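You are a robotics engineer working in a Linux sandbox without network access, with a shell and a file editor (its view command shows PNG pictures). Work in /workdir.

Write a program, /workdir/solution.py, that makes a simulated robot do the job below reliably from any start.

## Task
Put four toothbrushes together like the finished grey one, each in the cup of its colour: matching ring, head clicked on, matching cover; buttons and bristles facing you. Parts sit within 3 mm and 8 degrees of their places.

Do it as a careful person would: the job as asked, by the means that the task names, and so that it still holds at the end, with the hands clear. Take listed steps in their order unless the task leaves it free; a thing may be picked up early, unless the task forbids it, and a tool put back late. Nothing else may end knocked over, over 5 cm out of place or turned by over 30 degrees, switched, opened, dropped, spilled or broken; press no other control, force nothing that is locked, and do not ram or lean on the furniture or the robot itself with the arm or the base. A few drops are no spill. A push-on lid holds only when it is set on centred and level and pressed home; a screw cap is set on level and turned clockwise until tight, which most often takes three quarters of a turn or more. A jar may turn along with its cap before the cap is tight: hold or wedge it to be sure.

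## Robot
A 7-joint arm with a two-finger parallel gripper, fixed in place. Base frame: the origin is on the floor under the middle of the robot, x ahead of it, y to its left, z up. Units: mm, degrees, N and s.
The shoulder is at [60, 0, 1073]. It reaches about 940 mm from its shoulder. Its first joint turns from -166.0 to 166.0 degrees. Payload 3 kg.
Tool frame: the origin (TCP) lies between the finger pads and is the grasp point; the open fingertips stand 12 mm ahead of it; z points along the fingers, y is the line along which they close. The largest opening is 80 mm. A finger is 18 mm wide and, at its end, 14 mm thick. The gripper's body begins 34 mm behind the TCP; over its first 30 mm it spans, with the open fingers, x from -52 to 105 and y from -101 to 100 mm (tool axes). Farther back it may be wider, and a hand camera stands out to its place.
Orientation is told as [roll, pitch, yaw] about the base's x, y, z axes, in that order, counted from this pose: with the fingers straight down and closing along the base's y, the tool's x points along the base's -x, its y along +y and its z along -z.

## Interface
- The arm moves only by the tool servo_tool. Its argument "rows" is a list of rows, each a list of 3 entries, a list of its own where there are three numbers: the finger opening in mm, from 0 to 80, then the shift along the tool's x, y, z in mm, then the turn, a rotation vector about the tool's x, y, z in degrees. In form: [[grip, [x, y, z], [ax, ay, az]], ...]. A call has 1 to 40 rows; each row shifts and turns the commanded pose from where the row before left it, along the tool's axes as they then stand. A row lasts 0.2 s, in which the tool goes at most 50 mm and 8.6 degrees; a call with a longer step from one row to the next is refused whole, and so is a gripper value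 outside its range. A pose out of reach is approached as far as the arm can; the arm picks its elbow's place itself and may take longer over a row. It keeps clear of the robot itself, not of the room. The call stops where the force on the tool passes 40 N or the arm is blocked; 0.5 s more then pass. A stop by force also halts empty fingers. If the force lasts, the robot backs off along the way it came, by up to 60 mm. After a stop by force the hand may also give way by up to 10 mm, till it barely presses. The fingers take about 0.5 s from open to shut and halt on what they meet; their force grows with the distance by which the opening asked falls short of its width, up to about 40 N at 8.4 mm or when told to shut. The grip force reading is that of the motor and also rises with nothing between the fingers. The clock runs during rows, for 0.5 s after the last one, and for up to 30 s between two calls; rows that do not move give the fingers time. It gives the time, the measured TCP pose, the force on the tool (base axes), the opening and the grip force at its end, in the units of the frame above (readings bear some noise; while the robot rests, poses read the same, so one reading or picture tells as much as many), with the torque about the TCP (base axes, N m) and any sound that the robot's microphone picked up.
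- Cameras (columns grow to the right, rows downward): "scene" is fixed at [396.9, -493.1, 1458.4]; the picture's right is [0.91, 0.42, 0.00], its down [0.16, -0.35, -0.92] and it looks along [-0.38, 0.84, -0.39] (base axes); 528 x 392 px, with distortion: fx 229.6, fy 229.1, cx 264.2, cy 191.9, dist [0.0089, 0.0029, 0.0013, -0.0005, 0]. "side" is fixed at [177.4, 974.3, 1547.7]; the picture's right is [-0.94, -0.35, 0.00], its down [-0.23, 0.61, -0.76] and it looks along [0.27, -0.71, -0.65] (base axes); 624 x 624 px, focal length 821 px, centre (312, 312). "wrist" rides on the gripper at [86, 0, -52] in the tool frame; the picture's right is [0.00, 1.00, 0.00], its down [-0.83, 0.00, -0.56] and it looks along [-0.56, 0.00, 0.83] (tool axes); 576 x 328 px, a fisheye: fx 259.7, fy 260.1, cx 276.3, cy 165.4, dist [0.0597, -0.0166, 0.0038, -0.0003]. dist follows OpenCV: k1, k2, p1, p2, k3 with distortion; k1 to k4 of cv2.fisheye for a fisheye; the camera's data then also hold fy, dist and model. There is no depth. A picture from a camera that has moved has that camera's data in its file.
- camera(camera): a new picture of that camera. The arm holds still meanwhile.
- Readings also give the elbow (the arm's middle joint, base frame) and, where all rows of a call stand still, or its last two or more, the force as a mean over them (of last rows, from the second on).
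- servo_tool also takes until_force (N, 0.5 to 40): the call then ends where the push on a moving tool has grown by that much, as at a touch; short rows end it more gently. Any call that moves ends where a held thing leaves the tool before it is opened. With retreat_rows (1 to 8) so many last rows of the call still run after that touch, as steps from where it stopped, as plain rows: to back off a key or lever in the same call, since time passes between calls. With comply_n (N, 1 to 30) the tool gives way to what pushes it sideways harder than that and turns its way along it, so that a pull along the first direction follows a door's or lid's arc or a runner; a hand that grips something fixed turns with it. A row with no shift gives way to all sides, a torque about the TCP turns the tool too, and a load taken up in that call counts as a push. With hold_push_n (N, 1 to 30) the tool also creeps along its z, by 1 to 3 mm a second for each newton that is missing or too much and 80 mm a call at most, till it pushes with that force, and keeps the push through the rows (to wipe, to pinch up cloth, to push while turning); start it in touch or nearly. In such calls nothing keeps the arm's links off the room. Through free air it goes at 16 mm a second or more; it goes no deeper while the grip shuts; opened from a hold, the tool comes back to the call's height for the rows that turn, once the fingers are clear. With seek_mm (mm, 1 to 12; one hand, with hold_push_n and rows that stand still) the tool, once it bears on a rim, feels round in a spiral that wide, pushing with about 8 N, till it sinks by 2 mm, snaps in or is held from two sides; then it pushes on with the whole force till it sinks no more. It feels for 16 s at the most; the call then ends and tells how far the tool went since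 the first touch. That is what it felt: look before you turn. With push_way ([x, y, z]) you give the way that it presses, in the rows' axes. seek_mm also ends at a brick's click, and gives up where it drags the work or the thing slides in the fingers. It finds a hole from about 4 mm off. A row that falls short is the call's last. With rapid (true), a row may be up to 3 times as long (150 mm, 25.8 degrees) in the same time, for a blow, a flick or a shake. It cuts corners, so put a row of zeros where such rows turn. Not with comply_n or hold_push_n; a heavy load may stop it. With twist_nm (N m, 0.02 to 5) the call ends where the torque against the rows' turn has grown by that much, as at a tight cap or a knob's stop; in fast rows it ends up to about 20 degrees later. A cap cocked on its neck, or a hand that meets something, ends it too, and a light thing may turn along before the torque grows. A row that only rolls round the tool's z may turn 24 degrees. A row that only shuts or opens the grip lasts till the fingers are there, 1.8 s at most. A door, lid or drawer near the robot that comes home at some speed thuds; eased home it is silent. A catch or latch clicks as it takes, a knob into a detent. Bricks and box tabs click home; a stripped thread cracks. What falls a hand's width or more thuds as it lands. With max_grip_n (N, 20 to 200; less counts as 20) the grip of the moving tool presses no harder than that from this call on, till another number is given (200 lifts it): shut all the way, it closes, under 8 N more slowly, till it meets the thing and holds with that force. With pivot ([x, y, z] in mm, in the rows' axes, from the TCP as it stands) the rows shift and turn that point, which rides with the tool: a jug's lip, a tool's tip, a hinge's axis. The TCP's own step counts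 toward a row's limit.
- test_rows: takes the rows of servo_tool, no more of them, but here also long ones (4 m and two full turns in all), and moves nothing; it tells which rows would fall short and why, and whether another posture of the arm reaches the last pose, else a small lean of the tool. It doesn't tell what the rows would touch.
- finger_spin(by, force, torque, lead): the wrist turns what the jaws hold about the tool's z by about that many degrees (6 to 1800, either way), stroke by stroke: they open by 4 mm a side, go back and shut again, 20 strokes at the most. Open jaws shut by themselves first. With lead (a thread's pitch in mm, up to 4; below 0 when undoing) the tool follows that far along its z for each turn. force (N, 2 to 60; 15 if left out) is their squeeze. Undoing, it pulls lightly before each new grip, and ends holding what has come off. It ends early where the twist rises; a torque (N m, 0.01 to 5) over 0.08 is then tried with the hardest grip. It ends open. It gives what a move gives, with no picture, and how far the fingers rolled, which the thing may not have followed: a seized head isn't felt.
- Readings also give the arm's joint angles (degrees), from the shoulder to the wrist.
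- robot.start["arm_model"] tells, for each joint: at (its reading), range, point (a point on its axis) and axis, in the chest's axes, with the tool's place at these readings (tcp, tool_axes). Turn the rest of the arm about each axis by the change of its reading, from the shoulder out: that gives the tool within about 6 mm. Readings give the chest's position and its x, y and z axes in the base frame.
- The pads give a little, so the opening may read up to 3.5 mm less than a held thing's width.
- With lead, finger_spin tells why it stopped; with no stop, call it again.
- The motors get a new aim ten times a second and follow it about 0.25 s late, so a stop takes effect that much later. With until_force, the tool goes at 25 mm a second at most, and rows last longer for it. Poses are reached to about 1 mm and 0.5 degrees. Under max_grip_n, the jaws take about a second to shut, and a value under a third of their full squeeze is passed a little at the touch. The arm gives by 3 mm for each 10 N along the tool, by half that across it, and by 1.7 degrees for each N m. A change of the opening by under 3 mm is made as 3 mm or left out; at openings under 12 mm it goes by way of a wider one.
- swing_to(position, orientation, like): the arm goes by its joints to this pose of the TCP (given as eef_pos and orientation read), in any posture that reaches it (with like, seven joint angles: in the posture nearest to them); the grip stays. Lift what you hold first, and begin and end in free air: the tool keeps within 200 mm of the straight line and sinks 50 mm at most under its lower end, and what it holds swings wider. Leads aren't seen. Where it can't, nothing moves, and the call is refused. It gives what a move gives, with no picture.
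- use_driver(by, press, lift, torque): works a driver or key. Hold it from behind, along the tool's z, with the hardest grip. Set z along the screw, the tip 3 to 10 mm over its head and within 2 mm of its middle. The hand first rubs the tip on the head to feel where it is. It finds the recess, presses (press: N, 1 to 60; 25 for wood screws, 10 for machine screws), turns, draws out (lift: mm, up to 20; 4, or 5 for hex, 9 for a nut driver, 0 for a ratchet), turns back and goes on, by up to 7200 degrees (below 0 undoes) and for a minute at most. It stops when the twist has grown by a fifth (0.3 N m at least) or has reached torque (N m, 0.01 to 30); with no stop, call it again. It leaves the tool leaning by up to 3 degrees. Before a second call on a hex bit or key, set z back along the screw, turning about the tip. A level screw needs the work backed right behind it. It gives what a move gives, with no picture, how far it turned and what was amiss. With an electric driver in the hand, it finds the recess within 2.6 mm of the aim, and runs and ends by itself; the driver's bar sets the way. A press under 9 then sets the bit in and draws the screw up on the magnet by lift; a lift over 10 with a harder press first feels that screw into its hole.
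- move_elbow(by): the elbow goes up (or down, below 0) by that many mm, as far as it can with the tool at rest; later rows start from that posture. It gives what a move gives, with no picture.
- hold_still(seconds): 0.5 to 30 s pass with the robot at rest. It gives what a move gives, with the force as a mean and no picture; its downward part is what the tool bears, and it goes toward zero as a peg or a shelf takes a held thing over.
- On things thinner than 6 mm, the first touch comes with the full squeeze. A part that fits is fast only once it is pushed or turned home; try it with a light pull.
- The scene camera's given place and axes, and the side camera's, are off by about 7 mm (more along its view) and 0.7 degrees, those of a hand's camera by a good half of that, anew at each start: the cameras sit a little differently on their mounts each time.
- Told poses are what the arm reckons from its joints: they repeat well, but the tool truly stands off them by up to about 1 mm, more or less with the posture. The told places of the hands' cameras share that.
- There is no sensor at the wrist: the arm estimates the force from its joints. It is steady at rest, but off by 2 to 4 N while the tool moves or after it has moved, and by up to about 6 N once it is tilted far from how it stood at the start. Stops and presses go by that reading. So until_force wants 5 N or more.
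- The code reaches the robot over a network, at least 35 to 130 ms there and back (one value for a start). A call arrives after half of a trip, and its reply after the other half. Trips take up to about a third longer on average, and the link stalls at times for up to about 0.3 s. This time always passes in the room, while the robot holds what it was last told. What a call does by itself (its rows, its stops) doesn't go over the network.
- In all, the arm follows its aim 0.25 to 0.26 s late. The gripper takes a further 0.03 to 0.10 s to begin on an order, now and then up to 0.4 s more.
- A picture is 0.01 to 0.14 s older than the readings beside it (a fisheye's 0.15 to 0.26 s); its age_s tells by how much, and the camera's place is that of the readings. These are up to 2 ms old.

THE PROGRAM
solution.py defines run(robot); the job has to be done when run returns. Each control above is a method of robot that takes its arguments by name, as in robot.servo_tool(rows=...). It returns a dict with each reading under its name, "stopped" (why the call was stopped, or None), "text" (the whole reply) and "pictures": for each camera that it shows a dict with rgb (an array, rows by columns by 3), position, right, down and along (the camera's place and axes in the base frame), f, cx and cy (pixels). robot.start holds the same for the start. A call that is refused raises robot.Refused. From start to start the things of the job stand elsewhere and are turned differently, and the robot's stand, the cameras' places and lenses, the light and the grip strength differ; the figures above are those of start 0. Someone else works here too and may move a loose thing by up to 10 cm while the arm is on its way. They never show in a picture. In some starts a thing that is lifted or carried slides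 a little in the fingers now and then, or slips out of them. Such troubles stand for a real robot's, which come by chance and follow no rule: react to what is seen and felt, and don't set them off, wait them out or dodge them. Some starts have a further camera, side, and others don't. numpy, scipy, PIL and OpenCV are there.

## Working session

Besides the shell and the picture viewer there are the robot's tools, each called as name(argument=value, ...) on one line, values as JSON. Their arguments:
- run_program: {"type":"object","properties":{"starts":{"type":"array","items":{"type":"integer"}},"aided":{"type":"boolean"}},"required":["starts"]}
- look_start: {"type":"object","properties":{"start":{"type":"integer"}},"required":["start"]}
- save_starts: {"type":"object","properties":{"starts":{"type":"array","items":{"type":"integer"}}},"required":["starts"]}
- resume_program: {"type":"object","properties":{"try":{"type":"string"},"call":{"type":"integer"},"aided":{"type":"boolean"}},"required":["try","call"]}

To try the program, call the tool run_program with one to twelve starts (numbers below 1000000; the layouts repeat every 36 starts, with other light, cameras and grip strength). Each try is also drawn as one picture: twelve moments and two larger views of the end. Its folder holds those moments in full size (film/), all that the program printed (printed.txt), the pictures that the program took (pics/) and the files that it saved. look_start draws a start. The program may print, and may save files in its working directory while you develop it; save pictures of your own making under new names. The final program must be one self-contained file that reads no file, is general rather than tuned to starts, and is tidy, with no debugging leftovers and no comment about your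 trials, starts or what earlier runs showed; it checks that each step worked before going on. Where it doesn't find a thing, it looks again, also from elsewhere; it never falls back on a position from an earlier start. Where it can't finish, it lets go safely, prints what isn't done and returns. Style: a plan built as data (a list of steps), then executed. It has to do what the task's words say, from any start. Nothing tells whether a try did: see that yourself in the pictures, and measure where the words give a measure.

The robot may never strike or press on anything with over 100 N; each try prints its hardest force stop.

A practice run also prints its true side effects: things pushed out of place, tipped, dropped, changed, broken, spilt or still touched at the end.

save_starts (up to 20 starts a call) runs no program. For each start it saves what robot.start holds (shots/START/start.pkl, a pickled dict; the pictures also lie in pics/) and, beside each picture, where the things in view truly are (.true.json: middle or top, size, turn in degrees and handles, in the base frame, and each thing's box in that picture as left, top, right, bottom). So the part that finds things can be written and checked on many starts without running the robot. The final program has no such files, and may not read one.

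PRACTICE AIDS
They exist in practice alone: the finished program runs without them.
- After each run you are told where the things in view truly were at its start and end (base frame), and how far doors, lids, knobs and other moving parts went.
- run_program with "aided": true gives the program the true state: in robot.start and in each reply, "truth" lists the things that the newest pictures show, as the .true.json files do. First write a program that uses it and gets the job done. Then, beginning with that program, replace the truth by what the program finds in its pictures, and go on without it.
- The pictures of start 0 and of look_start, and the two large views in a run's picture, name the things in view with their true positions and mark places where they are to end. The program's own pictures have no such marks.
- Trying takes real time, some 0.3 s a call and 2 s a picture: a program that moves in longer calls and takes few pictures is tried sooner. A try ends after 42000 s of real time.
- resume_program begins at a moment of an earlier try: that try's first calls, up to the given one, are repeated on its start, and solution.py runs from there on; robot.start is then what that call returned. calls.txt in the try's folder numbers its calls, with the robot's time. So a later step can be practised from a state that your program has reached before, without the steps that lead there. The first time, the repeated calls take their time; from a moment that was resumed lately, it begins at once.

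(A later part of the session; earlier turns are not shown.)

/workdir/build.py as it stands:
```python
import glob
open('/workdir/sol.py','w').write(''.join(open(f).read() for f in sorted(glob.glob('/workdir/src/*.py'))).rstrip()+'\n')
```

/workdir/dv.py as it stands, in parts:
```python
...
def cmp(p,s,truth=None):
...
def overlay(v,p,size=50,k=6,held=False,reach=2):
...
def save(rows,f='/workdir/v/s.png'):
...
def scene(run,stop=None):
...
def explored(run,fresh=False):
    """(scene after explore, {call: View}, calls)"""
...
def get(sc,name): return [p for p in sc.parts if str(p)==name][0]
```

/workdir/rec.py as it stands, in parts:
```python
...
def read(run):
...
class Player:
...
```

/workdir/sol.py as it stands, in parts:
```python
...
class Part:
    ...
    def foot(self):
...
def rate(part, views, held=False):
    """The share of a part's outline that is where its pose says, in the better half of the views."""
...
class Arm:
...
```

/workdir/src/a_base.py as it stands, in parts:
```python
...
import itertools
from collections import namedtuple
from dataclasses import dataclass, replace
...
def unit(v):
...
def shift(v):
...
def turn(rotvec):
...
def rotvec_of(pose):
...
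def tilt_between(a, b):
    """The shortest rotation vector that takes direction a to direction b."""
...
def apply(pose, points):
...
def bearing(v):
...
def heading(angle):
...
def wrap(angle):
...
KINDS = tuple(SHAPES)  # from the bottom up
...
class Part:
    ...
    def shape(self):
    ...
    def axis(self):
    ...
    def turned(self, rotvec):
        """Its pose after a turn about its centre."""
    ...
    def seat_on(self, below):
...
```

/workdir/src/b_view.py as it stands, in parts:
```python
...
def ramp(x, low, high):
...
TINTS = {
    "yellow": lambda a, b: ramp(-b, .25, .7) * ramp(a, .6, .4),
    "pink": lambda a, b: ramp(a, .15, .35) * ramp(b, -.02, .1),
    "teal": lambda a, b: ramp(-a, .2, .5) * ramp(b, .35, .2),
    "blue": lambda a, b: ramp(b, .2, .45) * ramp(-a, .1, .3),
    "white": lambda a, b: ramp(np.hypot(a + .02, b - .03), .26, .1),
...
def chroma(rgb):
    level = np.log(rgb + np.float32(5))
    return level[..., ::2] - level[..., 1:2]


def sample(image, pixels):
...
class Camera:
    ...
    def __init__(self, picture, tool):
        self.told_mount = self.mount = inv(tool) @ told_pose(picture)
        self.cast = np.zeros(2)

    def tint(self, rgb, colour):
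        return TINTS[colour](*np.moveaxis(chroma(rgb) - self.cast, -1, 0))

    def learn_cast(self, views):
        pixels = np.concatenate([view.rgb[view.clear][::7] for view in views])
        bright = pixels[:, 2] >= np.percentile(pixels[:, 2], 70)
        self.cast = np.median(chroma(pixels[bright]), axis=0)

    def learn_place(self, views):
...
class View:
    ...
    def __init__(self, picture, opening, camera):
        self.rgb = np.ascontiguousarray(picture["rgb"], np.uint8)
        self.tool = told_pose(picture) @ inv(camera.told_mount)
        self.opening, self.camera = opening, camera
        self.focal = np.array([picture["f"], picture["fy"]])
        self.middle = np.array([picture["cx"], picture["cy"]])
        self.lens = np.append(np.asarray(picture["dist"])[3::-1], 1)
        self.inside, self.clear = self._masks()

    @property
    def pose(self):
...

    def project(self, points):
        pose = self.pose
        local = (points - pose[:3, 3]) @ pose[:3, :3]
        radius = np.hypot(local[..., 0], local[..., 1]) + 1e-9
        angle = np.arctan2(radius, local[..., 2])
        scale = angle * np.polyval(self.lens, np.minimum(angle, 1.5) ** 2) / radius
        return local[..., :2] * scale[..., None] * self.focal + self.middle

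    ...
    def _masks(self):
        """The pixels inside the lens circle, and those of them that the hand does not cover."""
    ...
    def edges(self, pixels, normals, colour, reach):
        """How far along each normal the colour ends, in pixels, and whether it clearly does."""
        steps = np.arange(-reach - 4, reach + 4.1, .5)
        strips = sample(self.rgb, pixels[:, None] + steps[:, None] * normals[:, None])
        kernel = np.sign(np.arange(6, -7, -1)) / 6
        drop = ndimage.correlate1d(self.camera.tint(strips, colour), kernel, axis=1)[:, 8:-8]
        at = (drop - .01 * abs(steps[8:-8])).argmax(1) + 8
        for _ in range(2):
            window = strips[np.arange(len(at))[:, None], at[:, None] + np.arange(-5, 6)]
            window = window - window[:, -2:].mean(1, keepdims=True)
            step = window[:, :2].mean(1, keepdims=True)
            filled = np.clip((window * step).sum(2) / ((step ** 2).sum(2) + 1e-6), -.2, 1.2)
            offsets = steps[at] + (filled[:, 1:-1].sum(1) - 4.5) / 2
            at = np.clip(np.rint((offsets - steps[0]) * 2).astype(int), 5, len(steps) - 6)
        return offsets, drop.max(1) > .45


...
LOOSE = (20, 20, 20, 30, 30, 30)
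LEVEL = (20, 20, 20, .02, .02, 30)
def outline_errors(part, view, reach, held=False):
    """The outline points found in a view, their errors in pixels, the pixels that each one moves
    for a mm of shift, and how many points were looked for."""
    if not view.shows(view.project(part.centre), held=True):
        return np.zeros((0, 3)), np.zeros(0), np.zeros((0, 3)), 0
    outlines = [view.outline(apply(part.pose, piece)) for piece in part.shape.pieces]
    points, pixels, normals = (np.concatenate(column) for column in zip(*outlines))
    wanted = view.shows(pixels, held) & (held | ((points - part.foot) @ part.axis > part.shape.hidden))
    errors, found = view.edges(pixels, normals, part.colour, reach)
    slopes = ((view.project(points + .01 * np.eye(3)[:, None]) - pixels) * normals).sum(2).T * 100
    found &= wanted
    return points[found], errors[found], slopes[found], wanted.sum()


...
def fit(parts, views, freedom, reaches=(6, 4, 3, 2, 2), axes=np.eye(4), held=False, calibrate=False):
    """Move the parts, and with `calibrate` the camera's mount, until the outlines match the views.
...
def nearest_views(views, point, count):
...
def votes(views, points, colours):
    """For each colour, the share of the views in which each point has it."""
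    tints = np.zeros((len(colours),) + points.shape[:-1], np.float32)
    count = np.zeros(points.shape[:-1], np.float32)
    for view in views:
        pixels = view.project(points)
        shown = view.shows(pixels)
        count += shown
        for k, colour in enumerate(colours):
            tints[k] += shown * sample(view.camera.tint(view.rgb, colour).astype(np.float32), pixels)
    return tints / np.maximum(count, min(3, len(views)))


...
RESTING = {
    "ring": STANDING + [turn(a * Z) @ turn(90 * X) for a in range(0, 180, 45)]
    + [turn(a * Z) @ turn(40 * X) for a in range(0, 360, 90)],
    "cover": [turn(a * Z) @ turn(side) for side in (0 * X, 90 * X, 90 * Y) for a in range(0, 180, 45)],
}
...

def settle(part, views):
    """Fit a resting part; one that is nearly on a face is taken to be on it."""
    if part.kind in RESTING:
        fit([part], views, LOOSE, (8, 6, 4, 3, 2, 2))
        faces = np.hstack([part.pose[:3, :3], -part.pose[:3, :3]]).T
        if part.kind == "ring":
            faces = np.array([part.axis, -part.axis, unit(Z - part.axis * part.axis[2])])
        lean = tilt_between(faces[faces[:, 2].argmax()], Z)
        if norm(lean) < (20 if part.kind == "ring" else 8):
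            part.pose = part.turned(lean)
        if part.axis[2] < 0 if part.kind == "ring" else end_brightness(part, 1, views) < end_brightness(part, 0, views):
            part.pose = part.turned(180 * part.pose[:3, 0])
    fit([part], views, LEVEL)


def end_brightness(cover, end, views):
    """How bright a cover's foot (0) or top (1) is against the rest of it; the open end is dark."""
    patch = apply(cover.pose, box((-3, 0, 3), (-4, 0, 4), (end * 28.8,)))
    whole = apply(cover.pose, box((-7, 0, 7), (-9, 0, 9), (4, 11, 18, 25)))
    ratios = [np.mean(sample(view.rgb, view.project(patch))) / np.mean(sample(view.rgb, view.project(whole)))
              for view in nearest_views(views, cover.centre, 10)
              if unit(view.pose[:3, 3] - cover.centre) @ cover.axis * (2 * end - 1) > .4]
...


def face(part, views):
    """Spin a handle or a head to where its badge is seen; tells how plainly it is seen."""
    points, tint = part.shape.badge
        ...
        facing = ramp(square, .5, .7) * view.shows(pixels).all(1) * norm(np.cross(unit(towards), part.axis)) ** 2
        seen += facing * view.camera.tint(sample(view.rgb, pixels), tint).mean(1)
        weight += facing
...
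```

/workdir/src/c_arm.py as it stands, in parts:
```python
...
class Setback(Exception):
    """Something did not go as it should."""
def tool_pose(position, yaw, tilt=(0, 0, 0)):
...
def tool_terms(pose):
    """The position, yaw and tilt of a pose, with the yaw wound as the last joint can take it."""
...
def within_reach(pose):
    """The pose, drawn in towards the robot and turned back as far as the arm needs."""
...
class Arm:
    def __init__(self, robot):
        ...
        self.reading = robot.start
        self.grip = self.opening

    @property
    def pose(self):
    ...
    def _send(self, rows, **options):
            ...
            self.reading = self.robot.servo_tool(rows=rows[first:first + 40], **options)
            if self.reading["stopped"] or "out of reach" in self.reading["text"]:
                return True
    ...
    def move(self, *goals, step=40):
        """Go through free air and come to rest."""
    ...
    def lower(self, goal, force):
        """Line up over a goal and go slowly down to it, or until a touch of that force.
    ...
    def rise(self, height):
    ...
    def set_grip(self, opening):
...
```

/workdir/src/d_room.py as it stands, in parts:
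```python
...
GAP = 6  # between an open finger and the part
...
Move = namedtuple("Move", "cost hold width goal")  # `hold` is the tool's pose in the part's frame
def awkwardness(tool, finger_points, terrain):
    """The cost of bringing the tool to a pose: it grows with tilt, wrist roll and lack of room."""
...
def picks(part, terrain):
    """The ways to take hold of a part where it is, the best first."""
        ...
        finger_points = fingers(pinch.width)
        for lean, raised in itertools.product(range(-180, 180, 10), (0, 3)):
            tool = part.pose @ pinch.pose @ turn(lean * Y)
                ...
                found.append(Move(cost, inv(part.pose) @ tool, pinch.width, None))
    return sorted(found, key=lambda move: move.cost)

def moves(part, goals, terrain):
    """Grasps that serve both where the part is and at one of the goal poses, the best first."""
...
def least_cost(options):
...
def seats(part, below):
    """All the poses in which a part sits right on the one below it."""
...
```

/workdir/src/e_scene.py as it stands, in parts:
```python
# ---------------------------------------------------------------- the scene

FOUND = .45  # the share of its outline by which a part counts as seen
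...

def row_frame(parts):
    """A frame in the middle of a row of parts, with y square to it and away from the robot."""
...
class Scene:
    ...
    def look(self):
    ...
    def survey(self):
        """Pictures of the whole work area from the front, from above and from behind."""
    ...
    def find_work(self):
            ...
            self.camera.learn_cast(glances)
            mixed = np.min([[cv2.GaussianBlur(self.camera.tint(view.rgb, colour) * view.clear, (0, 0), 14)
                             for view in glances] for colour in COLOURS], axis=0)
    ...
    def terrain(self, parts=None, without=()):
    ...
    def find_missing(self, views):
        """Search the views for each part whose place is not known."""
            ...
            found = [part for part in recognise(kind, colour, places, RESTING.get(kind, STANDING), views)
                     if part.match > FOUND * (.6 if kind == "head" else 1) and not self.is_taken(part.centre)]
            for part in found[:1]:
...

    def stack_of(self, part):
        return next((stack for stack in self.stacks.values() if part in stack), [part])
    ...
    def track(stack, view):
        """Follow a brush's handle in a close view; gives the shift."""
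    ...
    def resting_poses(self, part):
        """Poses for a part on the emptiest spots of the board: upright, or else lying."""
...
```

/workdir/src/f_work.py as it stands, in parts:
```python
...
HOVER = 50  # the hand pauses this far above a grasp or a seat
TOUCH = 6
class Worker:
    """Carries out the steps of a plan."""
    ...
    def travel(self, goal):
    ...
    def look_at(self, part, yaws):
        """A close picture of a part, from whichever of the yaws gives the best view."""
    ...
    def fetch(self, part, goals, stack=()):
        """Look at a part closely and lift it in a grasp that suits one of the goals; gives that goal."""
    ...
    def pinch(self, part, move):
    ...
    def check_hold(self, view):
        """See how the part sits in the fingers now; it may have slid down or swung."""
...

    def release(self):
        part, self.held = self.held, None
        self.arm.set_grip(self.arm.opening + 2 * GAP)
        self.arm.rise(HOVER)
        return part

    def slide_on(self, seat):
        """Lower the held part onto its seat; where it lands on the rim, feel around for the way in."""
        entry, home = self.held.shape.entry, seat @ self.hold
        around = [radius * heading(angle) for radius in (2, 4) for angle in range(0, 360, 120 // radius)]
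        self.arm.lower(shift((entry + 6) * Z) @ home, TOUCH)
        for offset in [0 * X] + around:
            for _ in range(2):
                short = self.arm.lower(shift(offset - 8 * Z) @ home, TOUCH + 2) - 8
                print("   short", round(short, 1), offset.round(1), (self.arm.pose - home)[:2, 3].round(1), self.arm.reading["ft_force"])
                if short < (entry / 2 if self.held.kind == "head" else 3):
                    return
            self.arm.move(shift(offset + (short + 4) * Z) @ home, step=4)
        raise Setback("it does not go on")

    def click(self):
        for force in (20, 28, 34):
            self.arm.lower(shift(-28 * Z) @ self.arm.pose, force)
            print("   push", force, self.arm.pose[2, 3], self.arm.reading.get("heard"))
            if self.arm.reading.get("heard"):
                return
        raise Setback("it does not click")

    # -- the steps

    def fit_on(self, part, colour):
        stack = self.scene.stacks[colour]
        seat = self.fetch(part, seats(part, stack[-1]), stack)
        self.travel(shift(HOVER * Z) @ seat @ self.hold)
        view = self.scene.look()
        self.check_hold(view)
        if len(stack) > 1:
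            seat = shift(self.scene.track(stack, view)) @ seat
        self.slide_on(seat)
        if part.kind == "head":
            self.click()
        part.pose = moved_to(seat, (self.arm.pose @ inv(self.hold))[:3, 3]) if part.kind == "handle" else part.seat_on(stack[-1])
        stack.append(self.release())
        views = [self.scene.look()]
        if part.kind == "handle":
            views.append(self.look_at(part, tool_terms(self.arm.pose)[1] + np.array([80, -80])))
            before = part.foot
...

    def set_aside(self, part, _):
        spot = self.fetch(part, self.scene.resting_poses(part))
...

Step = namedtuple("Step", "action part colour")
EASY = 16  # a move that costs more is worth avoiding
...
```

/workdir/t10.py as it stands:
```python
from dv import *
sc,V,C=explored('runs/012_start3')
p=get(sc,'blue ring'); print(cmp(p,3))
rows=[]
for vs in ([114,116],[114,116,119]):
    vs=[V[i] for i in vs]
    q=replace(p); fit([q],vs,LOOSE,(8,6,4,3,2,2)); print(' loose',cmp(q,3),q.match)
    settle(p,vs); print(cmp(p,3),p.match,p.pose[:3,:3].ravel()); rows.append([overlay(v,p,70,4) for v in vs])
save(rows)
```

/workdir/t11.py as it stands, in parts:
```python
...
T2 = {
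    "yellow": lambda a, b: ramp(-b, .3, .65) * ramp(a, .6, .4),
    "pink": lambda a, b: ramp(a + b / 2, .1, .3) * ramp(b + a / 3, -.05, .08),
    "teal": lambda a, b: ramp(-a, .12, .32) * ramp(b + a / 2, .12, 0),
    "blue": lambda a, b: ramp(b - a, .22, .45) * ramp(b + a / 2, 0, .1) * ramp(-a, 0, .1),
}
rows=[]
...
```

View /workdir/v/s.png

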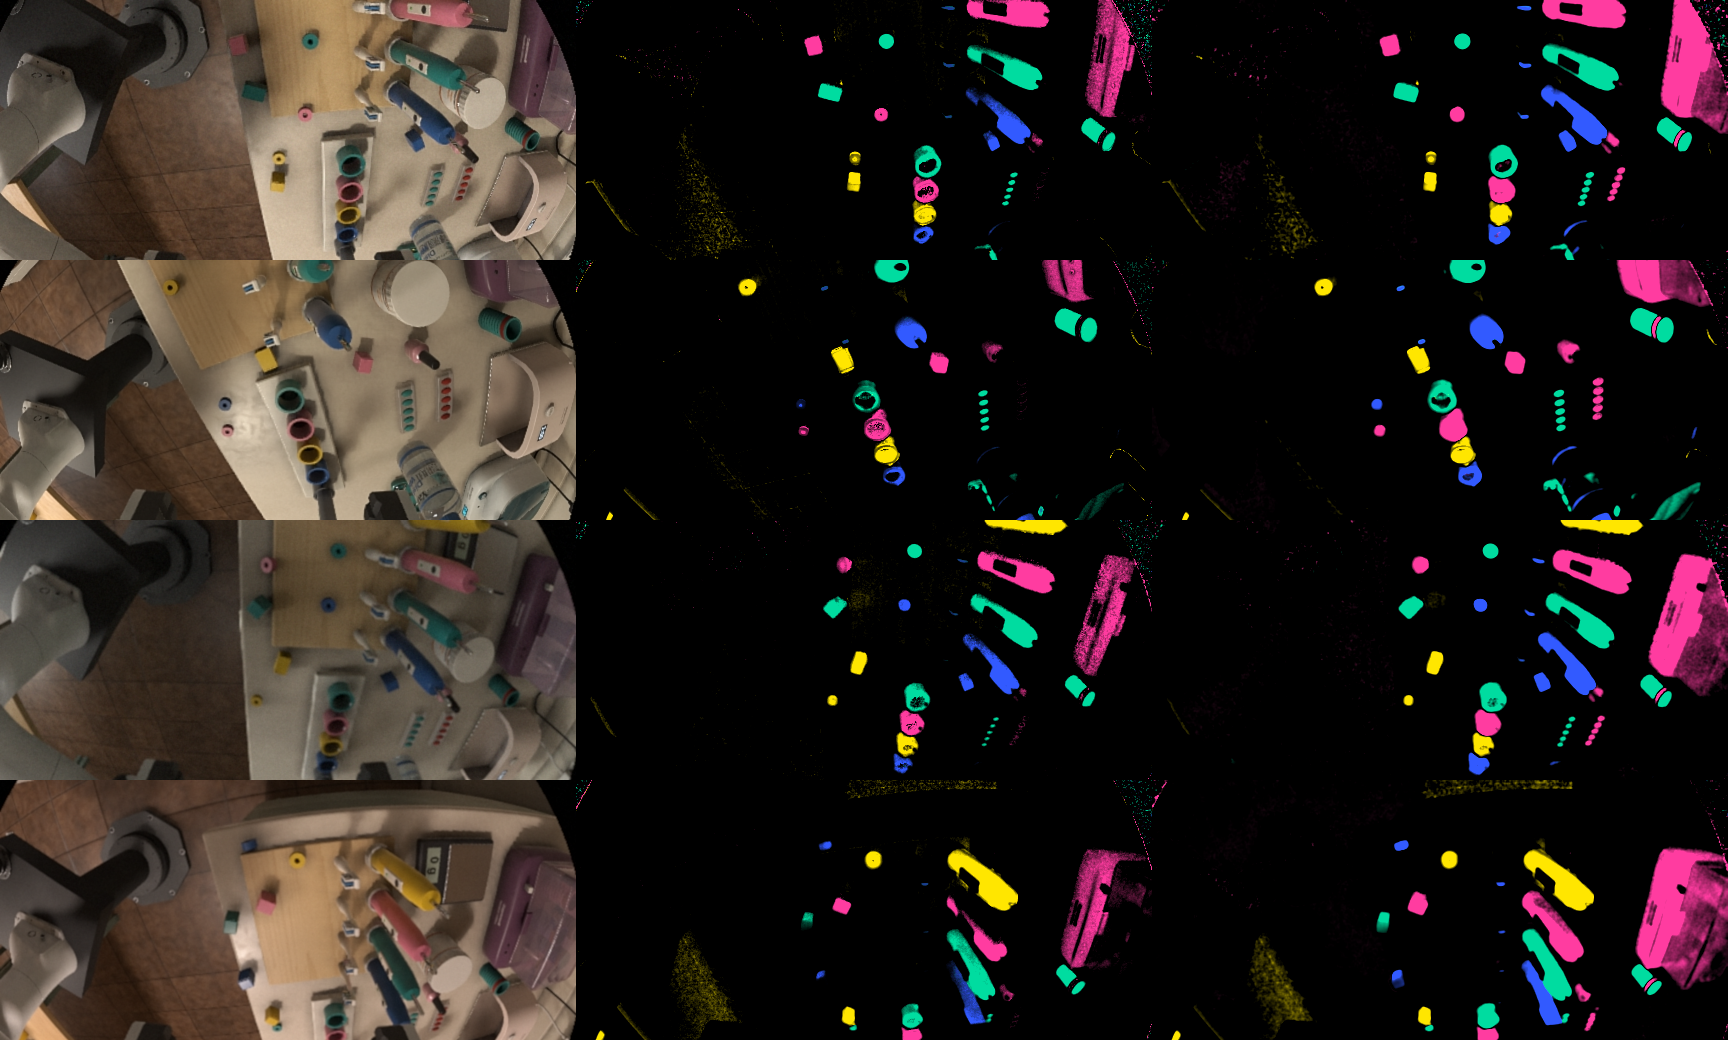

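```bash
cd /workdir && cat > ed.py <<'E'
def sub(f,*pairs):
    f='/workdir/src/'+f; s=open(f).read()
    for a,b in zip(pairs[::2],pairs[1::2]):
        if isinstance(a,tuple):
            i=s.index(a[0]); j=s.index(a[1],i+1) if a[1] else len(s); s=s[:i]+b+s[j:]
        else:
            assert s.count(a)==1,(s.count(a),a); s=s.replace(a,b)
    open(f,'w').write(s)
E
python - <<'E'
from ed import sub
sub('b_view.py',
('    "yellow": lambda','    "white"'),'''    "yellow": lambda a, b: ramp(-b, .3, .65) * ramp(a, .6, .4),
    "pink": lambda a, b: ramp(a + b / 2, .1, .3) * ramp(b + a / 3, -.05, .08),
    "teal": lambda a, b: ramp(-a, .12, .32) * ramp(b + a / 2, .12, 0),
    "blue": lambda a, b: ramp(b - a, .22, .45) * ramp(b + a / 2, 0, .1) * ramp(-a, 0, .1),
''',
'''    def tint(self, rgb, colour):
        return TINTS[colour](*np.moveaxis(chroma(rgb) - self.cast, -1, 0))

''','',
'''        self.cast = np.median(chroma(pixels[bright]), axis=0)
''','''        self.cast = np.exp(np.insert(np.median(chroma(pixels[bright]), axis=0), 1, 0))
''',
'self.cast = np.zeros(2)','self.cast = np.ones(3, np.float32)',
'np.float32(5)','np.float32(4)',
'''        self.inside, self.clear = self._masks()
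''','''        self.inside, self.clear = self._masks()
        self._tints = {}
''',
'''    def project(self, points):''','''    def tint(self, colour):
        if colour not in self._tints:
            ratios = cv2.GaussianBlur(chroma(self.rgb / self.camera.cast), (0, 0), .7)
            self._tints[colour] = TINTS[colour](*cv2.split(ratios))
        return self._tints[colour]

    def project(self, points):''',
'''        strips = sample(self.rgb, pixels[:, None] + steps[:, None] * normals[:, None])
''','''        across = pixels[:, None] + steps[:, None] * normals[:, None]
        strips = sample(self.rgb, across)
''',
'self.camera.tint(strips, colour)','sample(self.tint(colour), across)',
'sample(view.camera.tint(view.rgb, colour).astype(np.float32), pixels)','sample(view.tint(colour), pixels)',
'view.camera.tint(sample(view.rgb, pixels), tint)','sample(view.tint(tint), pixels)',
'(held | ((points - part.foot) @ part.axis > part.shape.hidden))','((points - part.foot) @ part.axis > part.shape.hidden)',
('def settle','def end_brightness'),'''def levelled(part):
    """A copy of a part, tipped onto the face that it is nearest to resting on."""
    faces = np.vstack([part.pose[:3, :3].T, -part.pose[:3, :3].T])
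    if part.kind != "cover":
        faces = np.array([part.axis, -part.axis, unit(Z - part.axis * part.axis[2])])
    return replace(part, pose=part.turned(tilt_between(faces[faces[:, 2].argmax()], Z)))


def settle(part, views):
    """Fit a resting part. It is taken to be on a face unless a lean fits clearly better."""
    wide = (8, 6, 4, 3, 2, 2)
    leaning = replace(part)
    if part.kind in RESTING:
        fit([leaning], views, LOOSE, wide)
    trials = [levelled(part), levelled(leaning)]
    lean = norm(rotvec_of(inv(leaning.pose) @ trials[1].pose))
    fit(trials, views, LEVEL, wide)
    best = max(trials, key=lambda trial: trial.match)
    if lean > (15 if part.kind == "ring" else 6) and leaning.match > best.match + .08:
        best = leaning
    part.pose, part.match = best.pose, best.match
    if (part.kind == "ring" and part.axis[2] < 0
            or part.kind == "cover" and end_brightness(part, 1, views) < end_brightness(part, 0, views)):
        part.pose = part.turned(180 * part.pose[:3, 0])


''')
sub('e_scene.py','self.camera.tint(view.rgb, colour) * view.clear','view.tint(colour) * view.clear',
'''    def stack_of(self''','''    def review(self):
        """Survey again: follow what has shifted, and search for what is no longer in its place."""
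        views = self.survey()
        for part in self.loose:
            settle(part, nearest_views(views, part.centre, 10))
        print("   lost", [str(part) for part in self.loose if not is_seen(part)])
        self.loose = [part for part in self.loose if is_seen(part)]
        self.find_missing(views)

    def stack_of(self''',
'''if part.match > FOUND * (.6 if kind == "head" else 1) and not''','if is_seen(part) and not',
'''def row_frame(''','''def is_seen(part):
    return part.match > FOUND * (.5 if part.colour == "white" else 1)


def row_frame(''')
sub('c_arm.py',
'''        self.grip = self.opening
''','''        self.grip = self.opening
        self.sounds = ""
''',
'''            if self.reading["stopped"] or''','''            self.sounds += str(self.reading.get("heard") or "")
            if self.reading["stopped"] or''')
sub('d_room.py',
('        for lean, raised in','    return sorted(found'),'''        square = part.pose @ pinch.pose
        up = unit(Z - square[:3, 1] * square[2, 1])  # along the pads
        for lean, raised in itertools.product(range(-180, 180, 10), (0, 3) if up[2] > .8 else ()):
            tool = square @ turn(lean * Y)
            lift = raised + max(0, lowest + .5 - apply(tool, finger_points)[:, 2].min()) / up[2]
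            tool = shift(lift * up) @ tool
            cost = pinch.cost + lift / 3 + raised + awkwardness(tool, finger_points, terrain)
            if lift < 13 and cost < np.inf:
                found.append(Move(cost, inv(part.pose) @ tool, pinch.width, None))
''')
sub('f_work.py',
('    def slide_on','    def set_aside'),'''    def slide_on(self, seat):
        """Lower the held part onto its seat; where it lands on the rim, feel around for the way in."""
        entry, home = self.held.shape.entry, seat @ self.hold
        around = [radius * heading(angle) for radius in (2, 4) for angle in range(0, 360, 120 // radius)]
        self.arm.lower(shift((entry + 6) * Z) @ home, TOUCH)
        for offset in [0 * X] + around:
            for enough in (3, entry / 2 + 3):
                short = self.arm.lower(shift(offset - 8 * Z) @ home, TOUCH + 2) - 8
                print("   short", round(short, 1), offset.round(1), (self.arm.pose - home)[:2, 3].round(1), self.arm.reading["ft_force"])
                if short < enough:
                    return
            self.arm.move(shift(offset + (short + 4) * Z) @ home, step=4)
        raise Setback("it does not go on")

    def click(self):
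        for force in (20, 28, 34):
            self.arm.lower(shift(-28 * Z) @ self.arm.pose, force)
            print("   push", force, self.arm.pose[2, 3], self.arm.sounds)
            if "snap" in self.arm.sounds or "click" in self.arm.sounds:
                return
        raise Setback("it does not click")

    def confirm(self, part, stack):
        """See that a part sits where it was put."""
        views = [self.scene.look()]
        seen = replace(part)
        if part.shape.badge:
            front = bearing(part.pose[:3, 1])
            away = -np.sign(wrap(tool_terms(self.arm.pose)[1] - front) + .1)
            views.append(self.look_at(part, [front + 35 * away]))
        if part.kind == "handle":
            fit([seen], views, LEVEL)
            part.pose = seen.pose
            print("   stands", (part.foot - stack[0].foot).round(1))
        elif part.kind != "head":
            fit([seen], views, (.2, .2, 20, .02, .02, 30), (8, 6, 4, 3, 2, 2))
        badge = face(seen, views) if part.shape.badge else 0
        error = inv(part.pose) @ seen.pose
        print("   seen", round(seen.match, 2), round(badge, 2), error[:3, 3].round(1), rotvec_of(error).round(1))

    # -- the steps

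    def fit_on(self, part, colour):
        stack = self.scene.stacks[colour]
        seat = self.fetch(part, seats(part, stack[-1]), stack)
        self.travel(shift(HOVER * Z) @ seat @ self.hold)
        view = self.scene.look()
        self.check_hold(view)
        if len(stack) > 1:
            seat = shift(self.scene.track(stack, view)) @ seat
        self.arm.sounds = ""
        self.slide_on(seat)
        if part.kind == "head":
            self.click()
        part.pose = part.seat_on(stack[-1])
        stack.append(part)
        self.release()
        self.confirm(part, stack)

''',
('    def release','    def slide_on'),'''    def release(self):
        self.held = None
        self.arm.set_grip(min(self.arm.opening + 2 * GAP, 80))
        self.arm.rise(HOVER)

''',
('    def set_aside','# ------'),'''    def set_aside(self, part):
        self.put_down(self.fetch(part, self.scene.resting_poses(part)))

    def put_down(self, spot):
        self.travel(shift(HOVER * Z) @ spot @ self.hold)
        self.check_hold(self.scene.look())
        self.arm.lower(shift(-8 * Z) @ spot @ self.hold, TOUCH)
        self.held.pose = spot
        self.scene.loose.append(self.held)
        self.release()

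    def put_back(self):
        if self.held and self.arm.opening > 4:
            self.put_down(self.held.pose)

    def withdraw(self):
        """Open the fingers and go up over everything."""
        self.held = None
        if self.arm.grip == 0:
            self.arm.set_grip(self.arm.opening + 2 * GAP)
        position, yaw, _ = tool_terms(self.arm.pose)
        self.travel(within_reach(tool_pose(np.append(position[:2], self.scene.frame[2, 3] + 290), yaw)))
        self.arm.grip = 80.0

    def explore(self):
        self.scene.explore()

    def review(self):
        self.scene.review()


''',
('Step = namedtuple',None),'''Step = namedtuple("Step", "action arguments", defaults=((),))
EASY = 18  # a move that costs more is worth avoiding
ATTEMPTS = 4  # at each step


def make_plan(scene, failures):
    """The steps that are left: layer by layer, with parts set aside before they get hard to reach."""
    loose, stacks = list(scene.loose), {colour: list(stack) for colour, stack in scene.stacks.items()}
    steps, worlds, extra = [], [], []
    for (layer, kind), (colour, stack) in itertools.product(enumerate(KINDS), stacks.items()):
        choice = [part for part in loose if part.kind == kind and part.colour in (colour, "white")]
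        if len(stack) != layer or not choice:
            continue
        part = min(choice, key=lambda part: norm(part.foot - stack[0].foot))
        if failures[str(part)] >= ATTEMPTS:
            continue
        worlds.append(loose + sum(stacks.values(), []))
        direct = np.inf
        if part.upright:
            direct = least_cost(moves(part, seats(part, stack[-1]), scene.terrain(worlds[-1], [part, *stack])))
        if direct > EASY and kind in RESTING:
            sooner = [least_cost(picks(part, scene.terrain(world, [part]))) for world in worlds]
            print(part, round(direct, 1), np.round(sooner))
            if min(sooner) + EASY < direct:
                extra.append((np.argmin(sooner - .01 * np.arange(len(sooner))), Step(Worker.set_aside, (part,))))
        steps.append(Step(Worker.fit_on, (part, colour)))
        print(round(direct, 0), end=" ")
        loose.remove(part)
        stack.append(replace(part, pose=part.seat_on(stack[-1])))
    for place, step in sorted(extra, key=lambda item: -item[0]):
        steps.insert(place, step)
    print()
    return steps


def execute(plan, worker, failures):
    """Carry out steps until one goes wrong; tells whether all went well."""
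    for action, arguments in plan:
        print(action.__name__, *arguments, worker.arm.robot.n)
        try:
            action(worker, *arguments)
        except (Setback, worker.arm.robot.Refused) as trouble:
            print("SETBACK", worker.arm.robot.n, action.__name__.replace("_", " "), *arguments[:1], "-", trouble)
            failures.update(map(str, arguments[:1]))
            return False
    return True


def run(robot):
    worker, failures = Worker(robot), Counter()
    if not execute([Step(Worker.explore)], worker, failures):
        print("Not done: the parts were not found.")
        return
    while plan := make_plan(worker.scene, failures):
        if not execute(plan, worker, failures):
            execute([Step(Worker.put_back)], worker, failures)
            execute([Step(Worker.withdraw), Step(Worker.review)], worker, failures)
    execute([Step(Worker.withdraw)], worker, failures)
    for colour, stack in worker.scene.stacks.items():
        if KINDS[len(stack):]:
            print(f"Not done: the {colour} brush lacks its {', '.join(KINDS[len(stack):])}.")
''')
sub('a_base.py','import namedtuple','import Counter, namedtuple')
E
sed -i "s/explored('runs\/012_start3')/explored('runs\/012_start3',True)/" t10.py; cat >> t10.py <<'E'
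for p in sc.parts: print(p,round(p.match,2),cmp(p,3))
E
python t10.py
```

```text
[ 0.9  0.7 -0.3] tilt 0/0 yaw 0/-176
 loose [0.4 0.5 1.1] tilt 2/0 yaw 0/-176 0.9808673469387754
[0.4 0.5 1. ] tilt 0/0 yaw 0/-176 0.9808673469387754 [ 1. -0. -0.  0.  1. -0.  0.  0.  1.]
 loose [0.2 0.6 0.8] tilt 1/0 yaw 0/-176 1.0
[0.2 0.6 0.8] tilt 0/0 yaw 0/-176 1.0 [ 1. -0. -0.  0.  1. -0.  0.  0.  1.]
yellow handle 0.77 [ 0.6 -0.2  1.3] tilt 0/0 yaw -45/-45
pink handle 0.77 [0.4 0.4 1. ] tilt 0/0 yaw -45/-45
teal handle 0.7 [0.1 0.  1.2] tilt 0/0 yaw -45/-45
blue handle 0.73 [0.7 0.5 1.4] tilt 0/0 yaw -45/-45
yellow cover 0.87 [ 0.6  0.3 -0.2] tilt 0/0 yaw 83/-98
pink cover 0.94 [ 1.   0.2 -0.2] tilt 0/0 yaw 71/-110
teal cover 0.95 [ 0.4  0.6 -0.4] tilt 0/0 yaw 73/72
blue cover 0.81 [ 0.6  0.8 -0.6] tilt 0/0 yaw -20/160
yellow ring 0.76 [ 0.6  0.2 -0. ] tilt 0/0 yaw 1/101
pink ring 0.95 [0.9 0.2 0.7] tilt 0/0 yaw 0/60
teal ring 1.0 [0.9 0.  0.2] tilt 0/0 yaw 0/-150
blue ring 1.0 [0.2 0.6 0.8] tilt 0/0 yaw 0/-176
white head 0.48 [ 1.  -1.3  0.9] tilt 0/0 yaw -45/-45
white head 0.5 [ 0.4 -0.8  1. ] tilt 0/0 yaw -45/-45
white head 0.5 [ 0.6 -1.   2.2] tilt 0/0 yaw -45/-45
white head 0.33 [ 0.5 -0.6  0.5] tilt 0/0 yaw -45/-45
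blue cup 0.79 [634.2  244.83 888.55]
yellow cup 0.6 [598.82 280.16 888.55]
pink cup 0.74 [563.44 315.49 888.55]
teal cup 0.89 [528.05 350.81 888.55]
```

run_program(starts=[3], aided=true)

```text
start 3: the program ran to its end; ended at 784 s after 388 calls; force stops 0; side effects: none; picture: runs/013_start3/film.png
truly, at the start (base frame, mm): toothbrush handle middle [484.0, 508.0, 950.0], turned -45.0 degrees; marker ring middle [401.0, 421.0, 872.0], turned -150.0 degrees; bristle cover middle [306.0, 385.0, 874.0], turned 72.0 degrees; toothbrush handle middle [444.0, 547.0, 950.0], turned -45.0 degrees; marker ring middle [652.0, 371.0, 864.0], turned 60.0 degrees; bristle cover middle [407.0, 307.0, 874.0], turned -110.0 degrees; toothbrush handle middle [404.0, 587.0, 950.0], turned -45.0 degrees; marker ring middle [526.0, 211.0, 864.0], turned 101.0 degrees; bristle cover middle [349.0, 350.0, 874.0], turned -98.0 degrees; toothbrush handle middle [523.0, 468.0, 950.0], turned -45.0 degrees; marker ring middle [258.0, 500.0, 864.0], turned -176.0 degrees; bristle cover middle [292.0, 454.0, 882.0], turned 160.0 degrees; brush head middle [366.0, 548.0, 910.0], turned -45.0 degrees; brush head middle [405.0, 509.0, 910.0], turned -45.0 degrees; brush head middle [445.0, 469.0, 910.0], turned -45.0 degrees; brush head middle [485.0, 430.0, 910.0], turned -45.0 degrees
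truly, at the end (base frame, mm): toothbrush handle middle [527.0, 350.0, 958.0], turned -44.0 degrees; marker ring middle [527.0, 351.0, 1015.0], turned 148.0 degrees; bristle cover middle [525.0, 347.0, 1092.0], turned 135.0 degrees; toothbrush handle middle [562.0, 315.0, 958.0], turned -42.0 degrees; marker ring middle [563.0, 315.0, 1015.0], turned 107.0 degrees; bristle cover middle [559.0, 312.0, 1092.0], turned -45.0 degrees; toothbrush handle middle [598.0, 280.0, 958.0], turned -45.0 degrees; marker ring middle [598.0, 280.0, 1015.0], turned 26.0 degrees; bristle cover middle [595.0, 277.0, 1092.0], turned -45.0 degrees; toothbrush handle middle [633.0, 244.0, 958.0], turned -42.0 degrees; marker ring middle [633.0, 244.0, 1015.0], turned 12.0 degrees; bristle cover middle [630.0, 242.0, 1092.0], turned 135.0 degrees; brush head middle [526.0, 348.0, 1062.0], turned -45.0 degrees; brush head middle [560.0, 313.0, 1062.0], turned -45.0 degrees; brush head middle [596.0, 278.0, 1062.0], turned -45.0 degrees; brush head middle [631.0, 243.0, 1062.0], turned -45.0 degrees
```

```bash
cd /workdir && cat runs/013_start3/log.txt
```

```text
explore 0
20.0 6.0 5.0 5.0 blue ring 20.9 [9. 9. 9. 9. 9.]
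21.0 8.0 16.0 12.0 18.0 6.0 6.0 6.0 6.0 6.0 5.0 5.0 
fit_on blue handle blue 39
   hold 0.58 [ 1.1 -0.   7.4] [ 0.  -0.2 -0. ]
   short -5.8 [0. 0. 0.] [-0.1  0.2] [-0.8, -0.8, 3.2]
   stands [-1.   0.3  0.4]
   seen 0.73 0.82 [-0.  0.  0.] [ 0.   0.  -0.2]
fit_on yellow handle yellow 57
   hold 0.53 [ 0.5  0.  -0.2] [ 0.   0.5 -0. ]
   short 0.7 [0. 0. 0.] [-0.5  0.4] [0.1, -0.4, 0.0]
   stands [-0.5  0.3  0.5]
   seen 0.69 0.72 [ 0. -0.  0.] [0.  0.  3.4]
fit_on pink handle pink 75
   hold 0.66 [1.3 0.  0.5] [-0.   1.2  0. ]
   short 0.6 [0. 0. 0.] [ 0.1 -0.5] [-0.9, 0.9, 0.7]
   stands [-0.4 -0.3  0.8]
   seen 0.74 0.75 [-0.  0.  0.] [0.  0.  2.3]
fit_on teal handle teal 93
   hold 0.57 [ 0.3  0.1 -0.2] [ 0.   0.3 -0. ]
   short 0.6 [0. 0. 0.] [ 0.  -0.3] [0.2, 0.4, 0.4]
   stands [-0.6 -0.7  0.8]
   seen 0.61 0.76 [-0.  0.  0.] [ 0.  -0.   3.6]
fit_on blue ring blue 111
   hold 0.77 [ 0.   0.  -0.1] [-0.   0.5 -0. ]
   track 0.57 [0.3 0.3 0. ]
   short 0.9 [0. 0. 0.] [-0.4  0.4] [0.3, 1.0, -1.9]
   seen 0.48 0 [ 0.3 -0.3  0.9] [0. 0. 0.]
fit_on yellow ring yellow 127
   hold 0.99 [ 0.   0.  -0.3] [-0.  -0.2  0. ]
   track 0.59 [ 0.1 -0.2  0. ]
   short 0.3 [0. 0. 0.] [-0.1 -0. ] [-0.4, -0.4, 2.2]
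   seen 0.49 0 [-0.1  0.1  0.4] [ 0. -0.  0.]
fit_on pink ring pink 143
   hold 0.87 [ 0.   0.  -0.1] [-0.   0.1 -0. ]
   track 0.79 [0.3 0.3 0. ]
   short 0.4 [0. 0. 0.] [1.  0.3] [-0.5, 0.4, 2.4]
   seen 0.53 0 [0.1 0.1 0.5] [ 0. -0.  0.]
fit_on teal ring teal 159
   hold 0.66 [-0.1  0.  -0.4] [-0.  -0.2  0. ]
   track 0.62 [0.1 0.1 0. ]
   short -0.3 [0. 0. 0.] [0.  0.5] [0.3, 1.1, -0.5]
   seen 0.53 0 [-0.1  0.2 -0.5] [-0.  0. -0.]
fit_on white head blue 175
SETBACK 180 fit on white head - it is not where it was
put_back 180
withdraw 180
review 181
   lost []
17.0 6.0 6.0 6.0 6.0 6.0 5.0 5.0 
fit_on white head blue 209
SETBACK 214 fit on white head - it is not where it was
put_back 214
withdraw 214
review 215
   lost []
17.0 6.0 6.0 6.0 6.0 6.0 5.0 5.0 
fit_on white head blue 243
   track 0.5 [ 0.3 -0.2  0. ]
   short 5.6 [0. 0. 0.] [0.2 1. ] [-2.1, 0.8, 3.3]
   short 4.5 [0. 0. 0.] [ 0.1 -0. ] [0.1, -0.6, 1.8]
   push 20 1093.2 snap
   seen 0.29 0.91 [-0.  0.  0.] [0.  0.  0.9]
fit_on white head yellow 263
   track 0.58 [0. 0. 0.]
   short 6.6 [0. 0. 0.] [ 0.7 -0. ] [-0.2, 1.5, 1.1]
   short 6.5 [0. 0. 0.] [-0.   0.3] [-0.2, 0.7, 0.9]
   push 20 1095.8 snap
   seen 0.59 0.94 [-0.  0.  0.] [0.  0.  0.9]
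fit_on white head pink 283
   track 0.58 [-0.1  0.1  0. ]
   short 7.0 [0. 0. 0.] [0.1 0.1] [-1.1, 0.4, 1.6]
   short 6.9 [0. 0. 0.] [0.4 0.4] [-0.8, -0.7, 1.3]
   push 20 1096.1 snap
   seen 0.57 0.93 [-0.  0.  0.] [0.  0.  0.5]
fit_on white head teal 303
   track 0.51 [ 0.3 -0.3 -0. ]
   short 5.5 [0. 0. 0.] [0.1 0.5] [-1.1, 1.2, 2.6]
   short 5.8 [0. 0. 0.] [-0.   0.1] [-0.3, 2.0, 1.8]
   push 20 1095.9 snap
   seen 0.54 0.94 [-0.  0.  0.] [-0.   0.  -2.1]
fit_on blue cover blue 323
   hold 0.91 [-0.2  0.  -0.8] [ 0.  -0.5 -0. ]
   track 0.02 [0. 0. 0.]
   short 0.4 [0. 0. 0.] [-0.2 -0. ] [-0.4, 0.6, 1.5]
   seen 1.0 0 [-0.1 -0.2  0.8] [ 0.  0. -0.]
fit_on yellow cover yellow 339
   hold 1.0 [-0.1  0.1 -0.4] [ 0.  -0.4  0. ]
   track 0.0 [0. 0. 0.]
   short 0.2 [0. 0. 0.] [ 1.  -0.3] [-0.8, -0.4, 1.6]
   seen 0.93 0 [-0.  -0.1 -0.6] [0.  0.  1.5]
fit_on pink cover pink 355
   hold 0.98 [-0.2  0.1 -0.3] [ 0.  -0.5 -0. ]
   track 0.1 [-0.1 -0.   0. ]
   short 0.0 [0. 0. 0.] [-0.  -0.1] [0.8, -0.8, 1.1]
   seen 0.85 0 [-0.  -0.5 -0.5] [ 0.   0.  -0.8]
fit_on teal cover teal 371
   hold 0.98 [-0.2  0.1 -0.2] [ 0.  -0.7  0. ]
   track 0.0 [0. 0. 0.]
   short -0.1 [0. 0. 0.] [0.4 0.1] [-0.4, 0.1, 0.4]
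   seen 0.99 0 [-0.1  0.2 -0.6] [0.  0.  1.7]

withdraw 387
```

View /workdir/runs/013_start3/film.png

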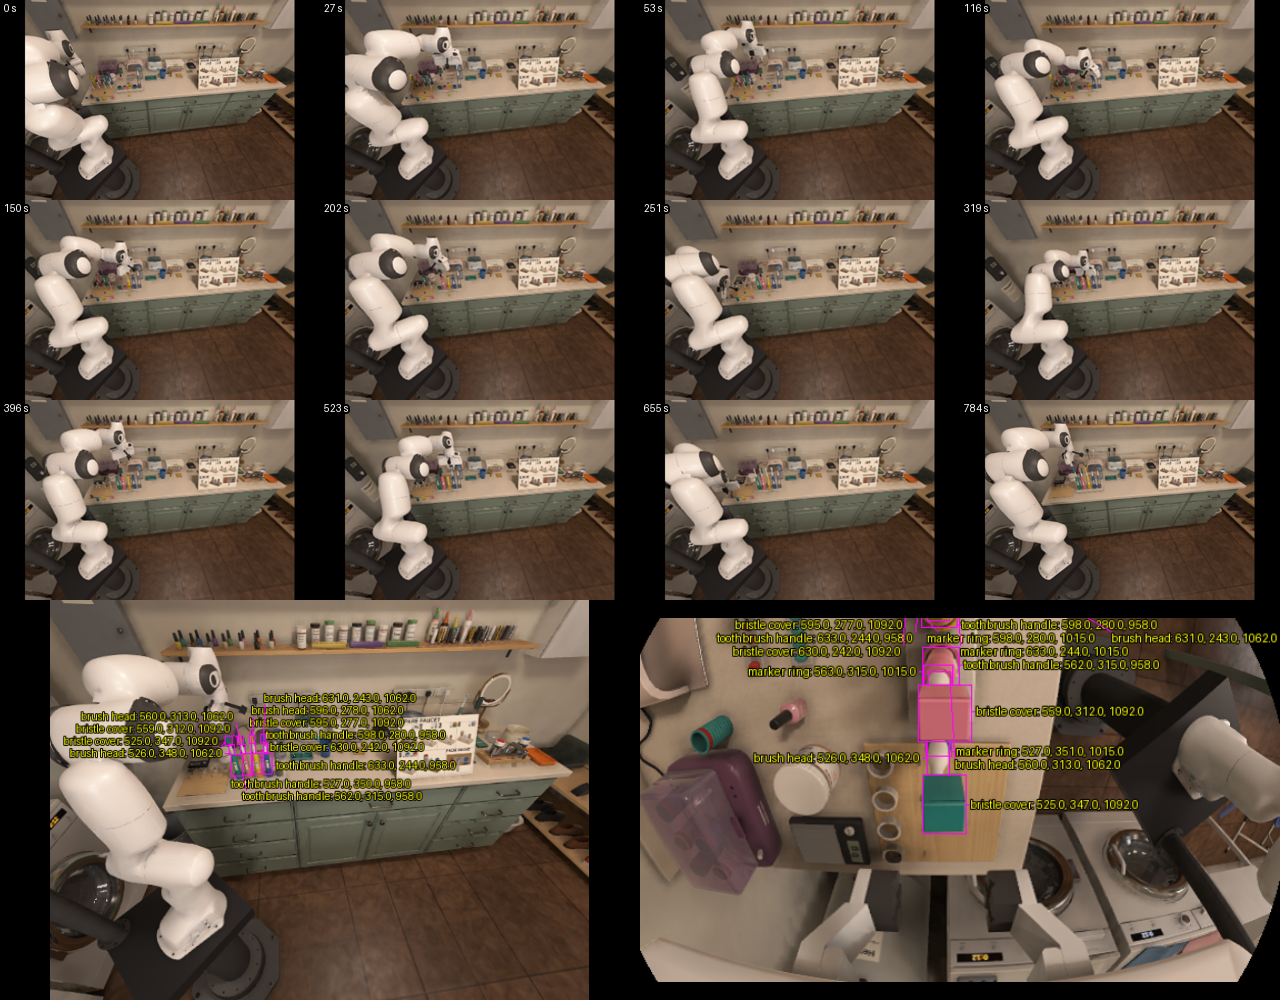

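```bash
cd /workdir && (git init -q . 2>/dev/null; git add src *.md ed.py dv.py rec.py; git -c user.name=a -c user.email=a@b commit -qm "first full success"; ) ; cat > t12.py <<'E'
from dv import *
sc,V,C=explored('runs/013_start3')
h=min([p for p in sc.loose if p.kind=='head'],key=lambda p:-p.foot[0]); print(cmp(h,3))
vs=[V[i] for i in V if 175<i<=180]; settle(h,vs); print(cmp(h,3),[rate(h,[v]) for v in vs])
r1=[overlay(v,h,200,2) for v in vs]
p=get(sc,'blue handle'); v=V[50]
a=Arm(rec.Player('runs/013_start3')); a.reading=C[47][2]
p.pose=v.tool@inv(a.pose)@p.pose
r1.append(overlay(v,p,330,400/330+1e-6,held=True,reach=8))
save([r1,[V[i].rgb for i in V if 323<i<=339][1:]])
E
python t12.py
```

```text
[ 0.6 -0.7  1.1] tilt 0/0 yaw -45/-45
[ 3.3 -1.7 -5.7] tilt 0/0 yaw -45/-45 [0.2619047619047619, 0.21311475409836064]bash: git: command not found
bash: git: command not found
```

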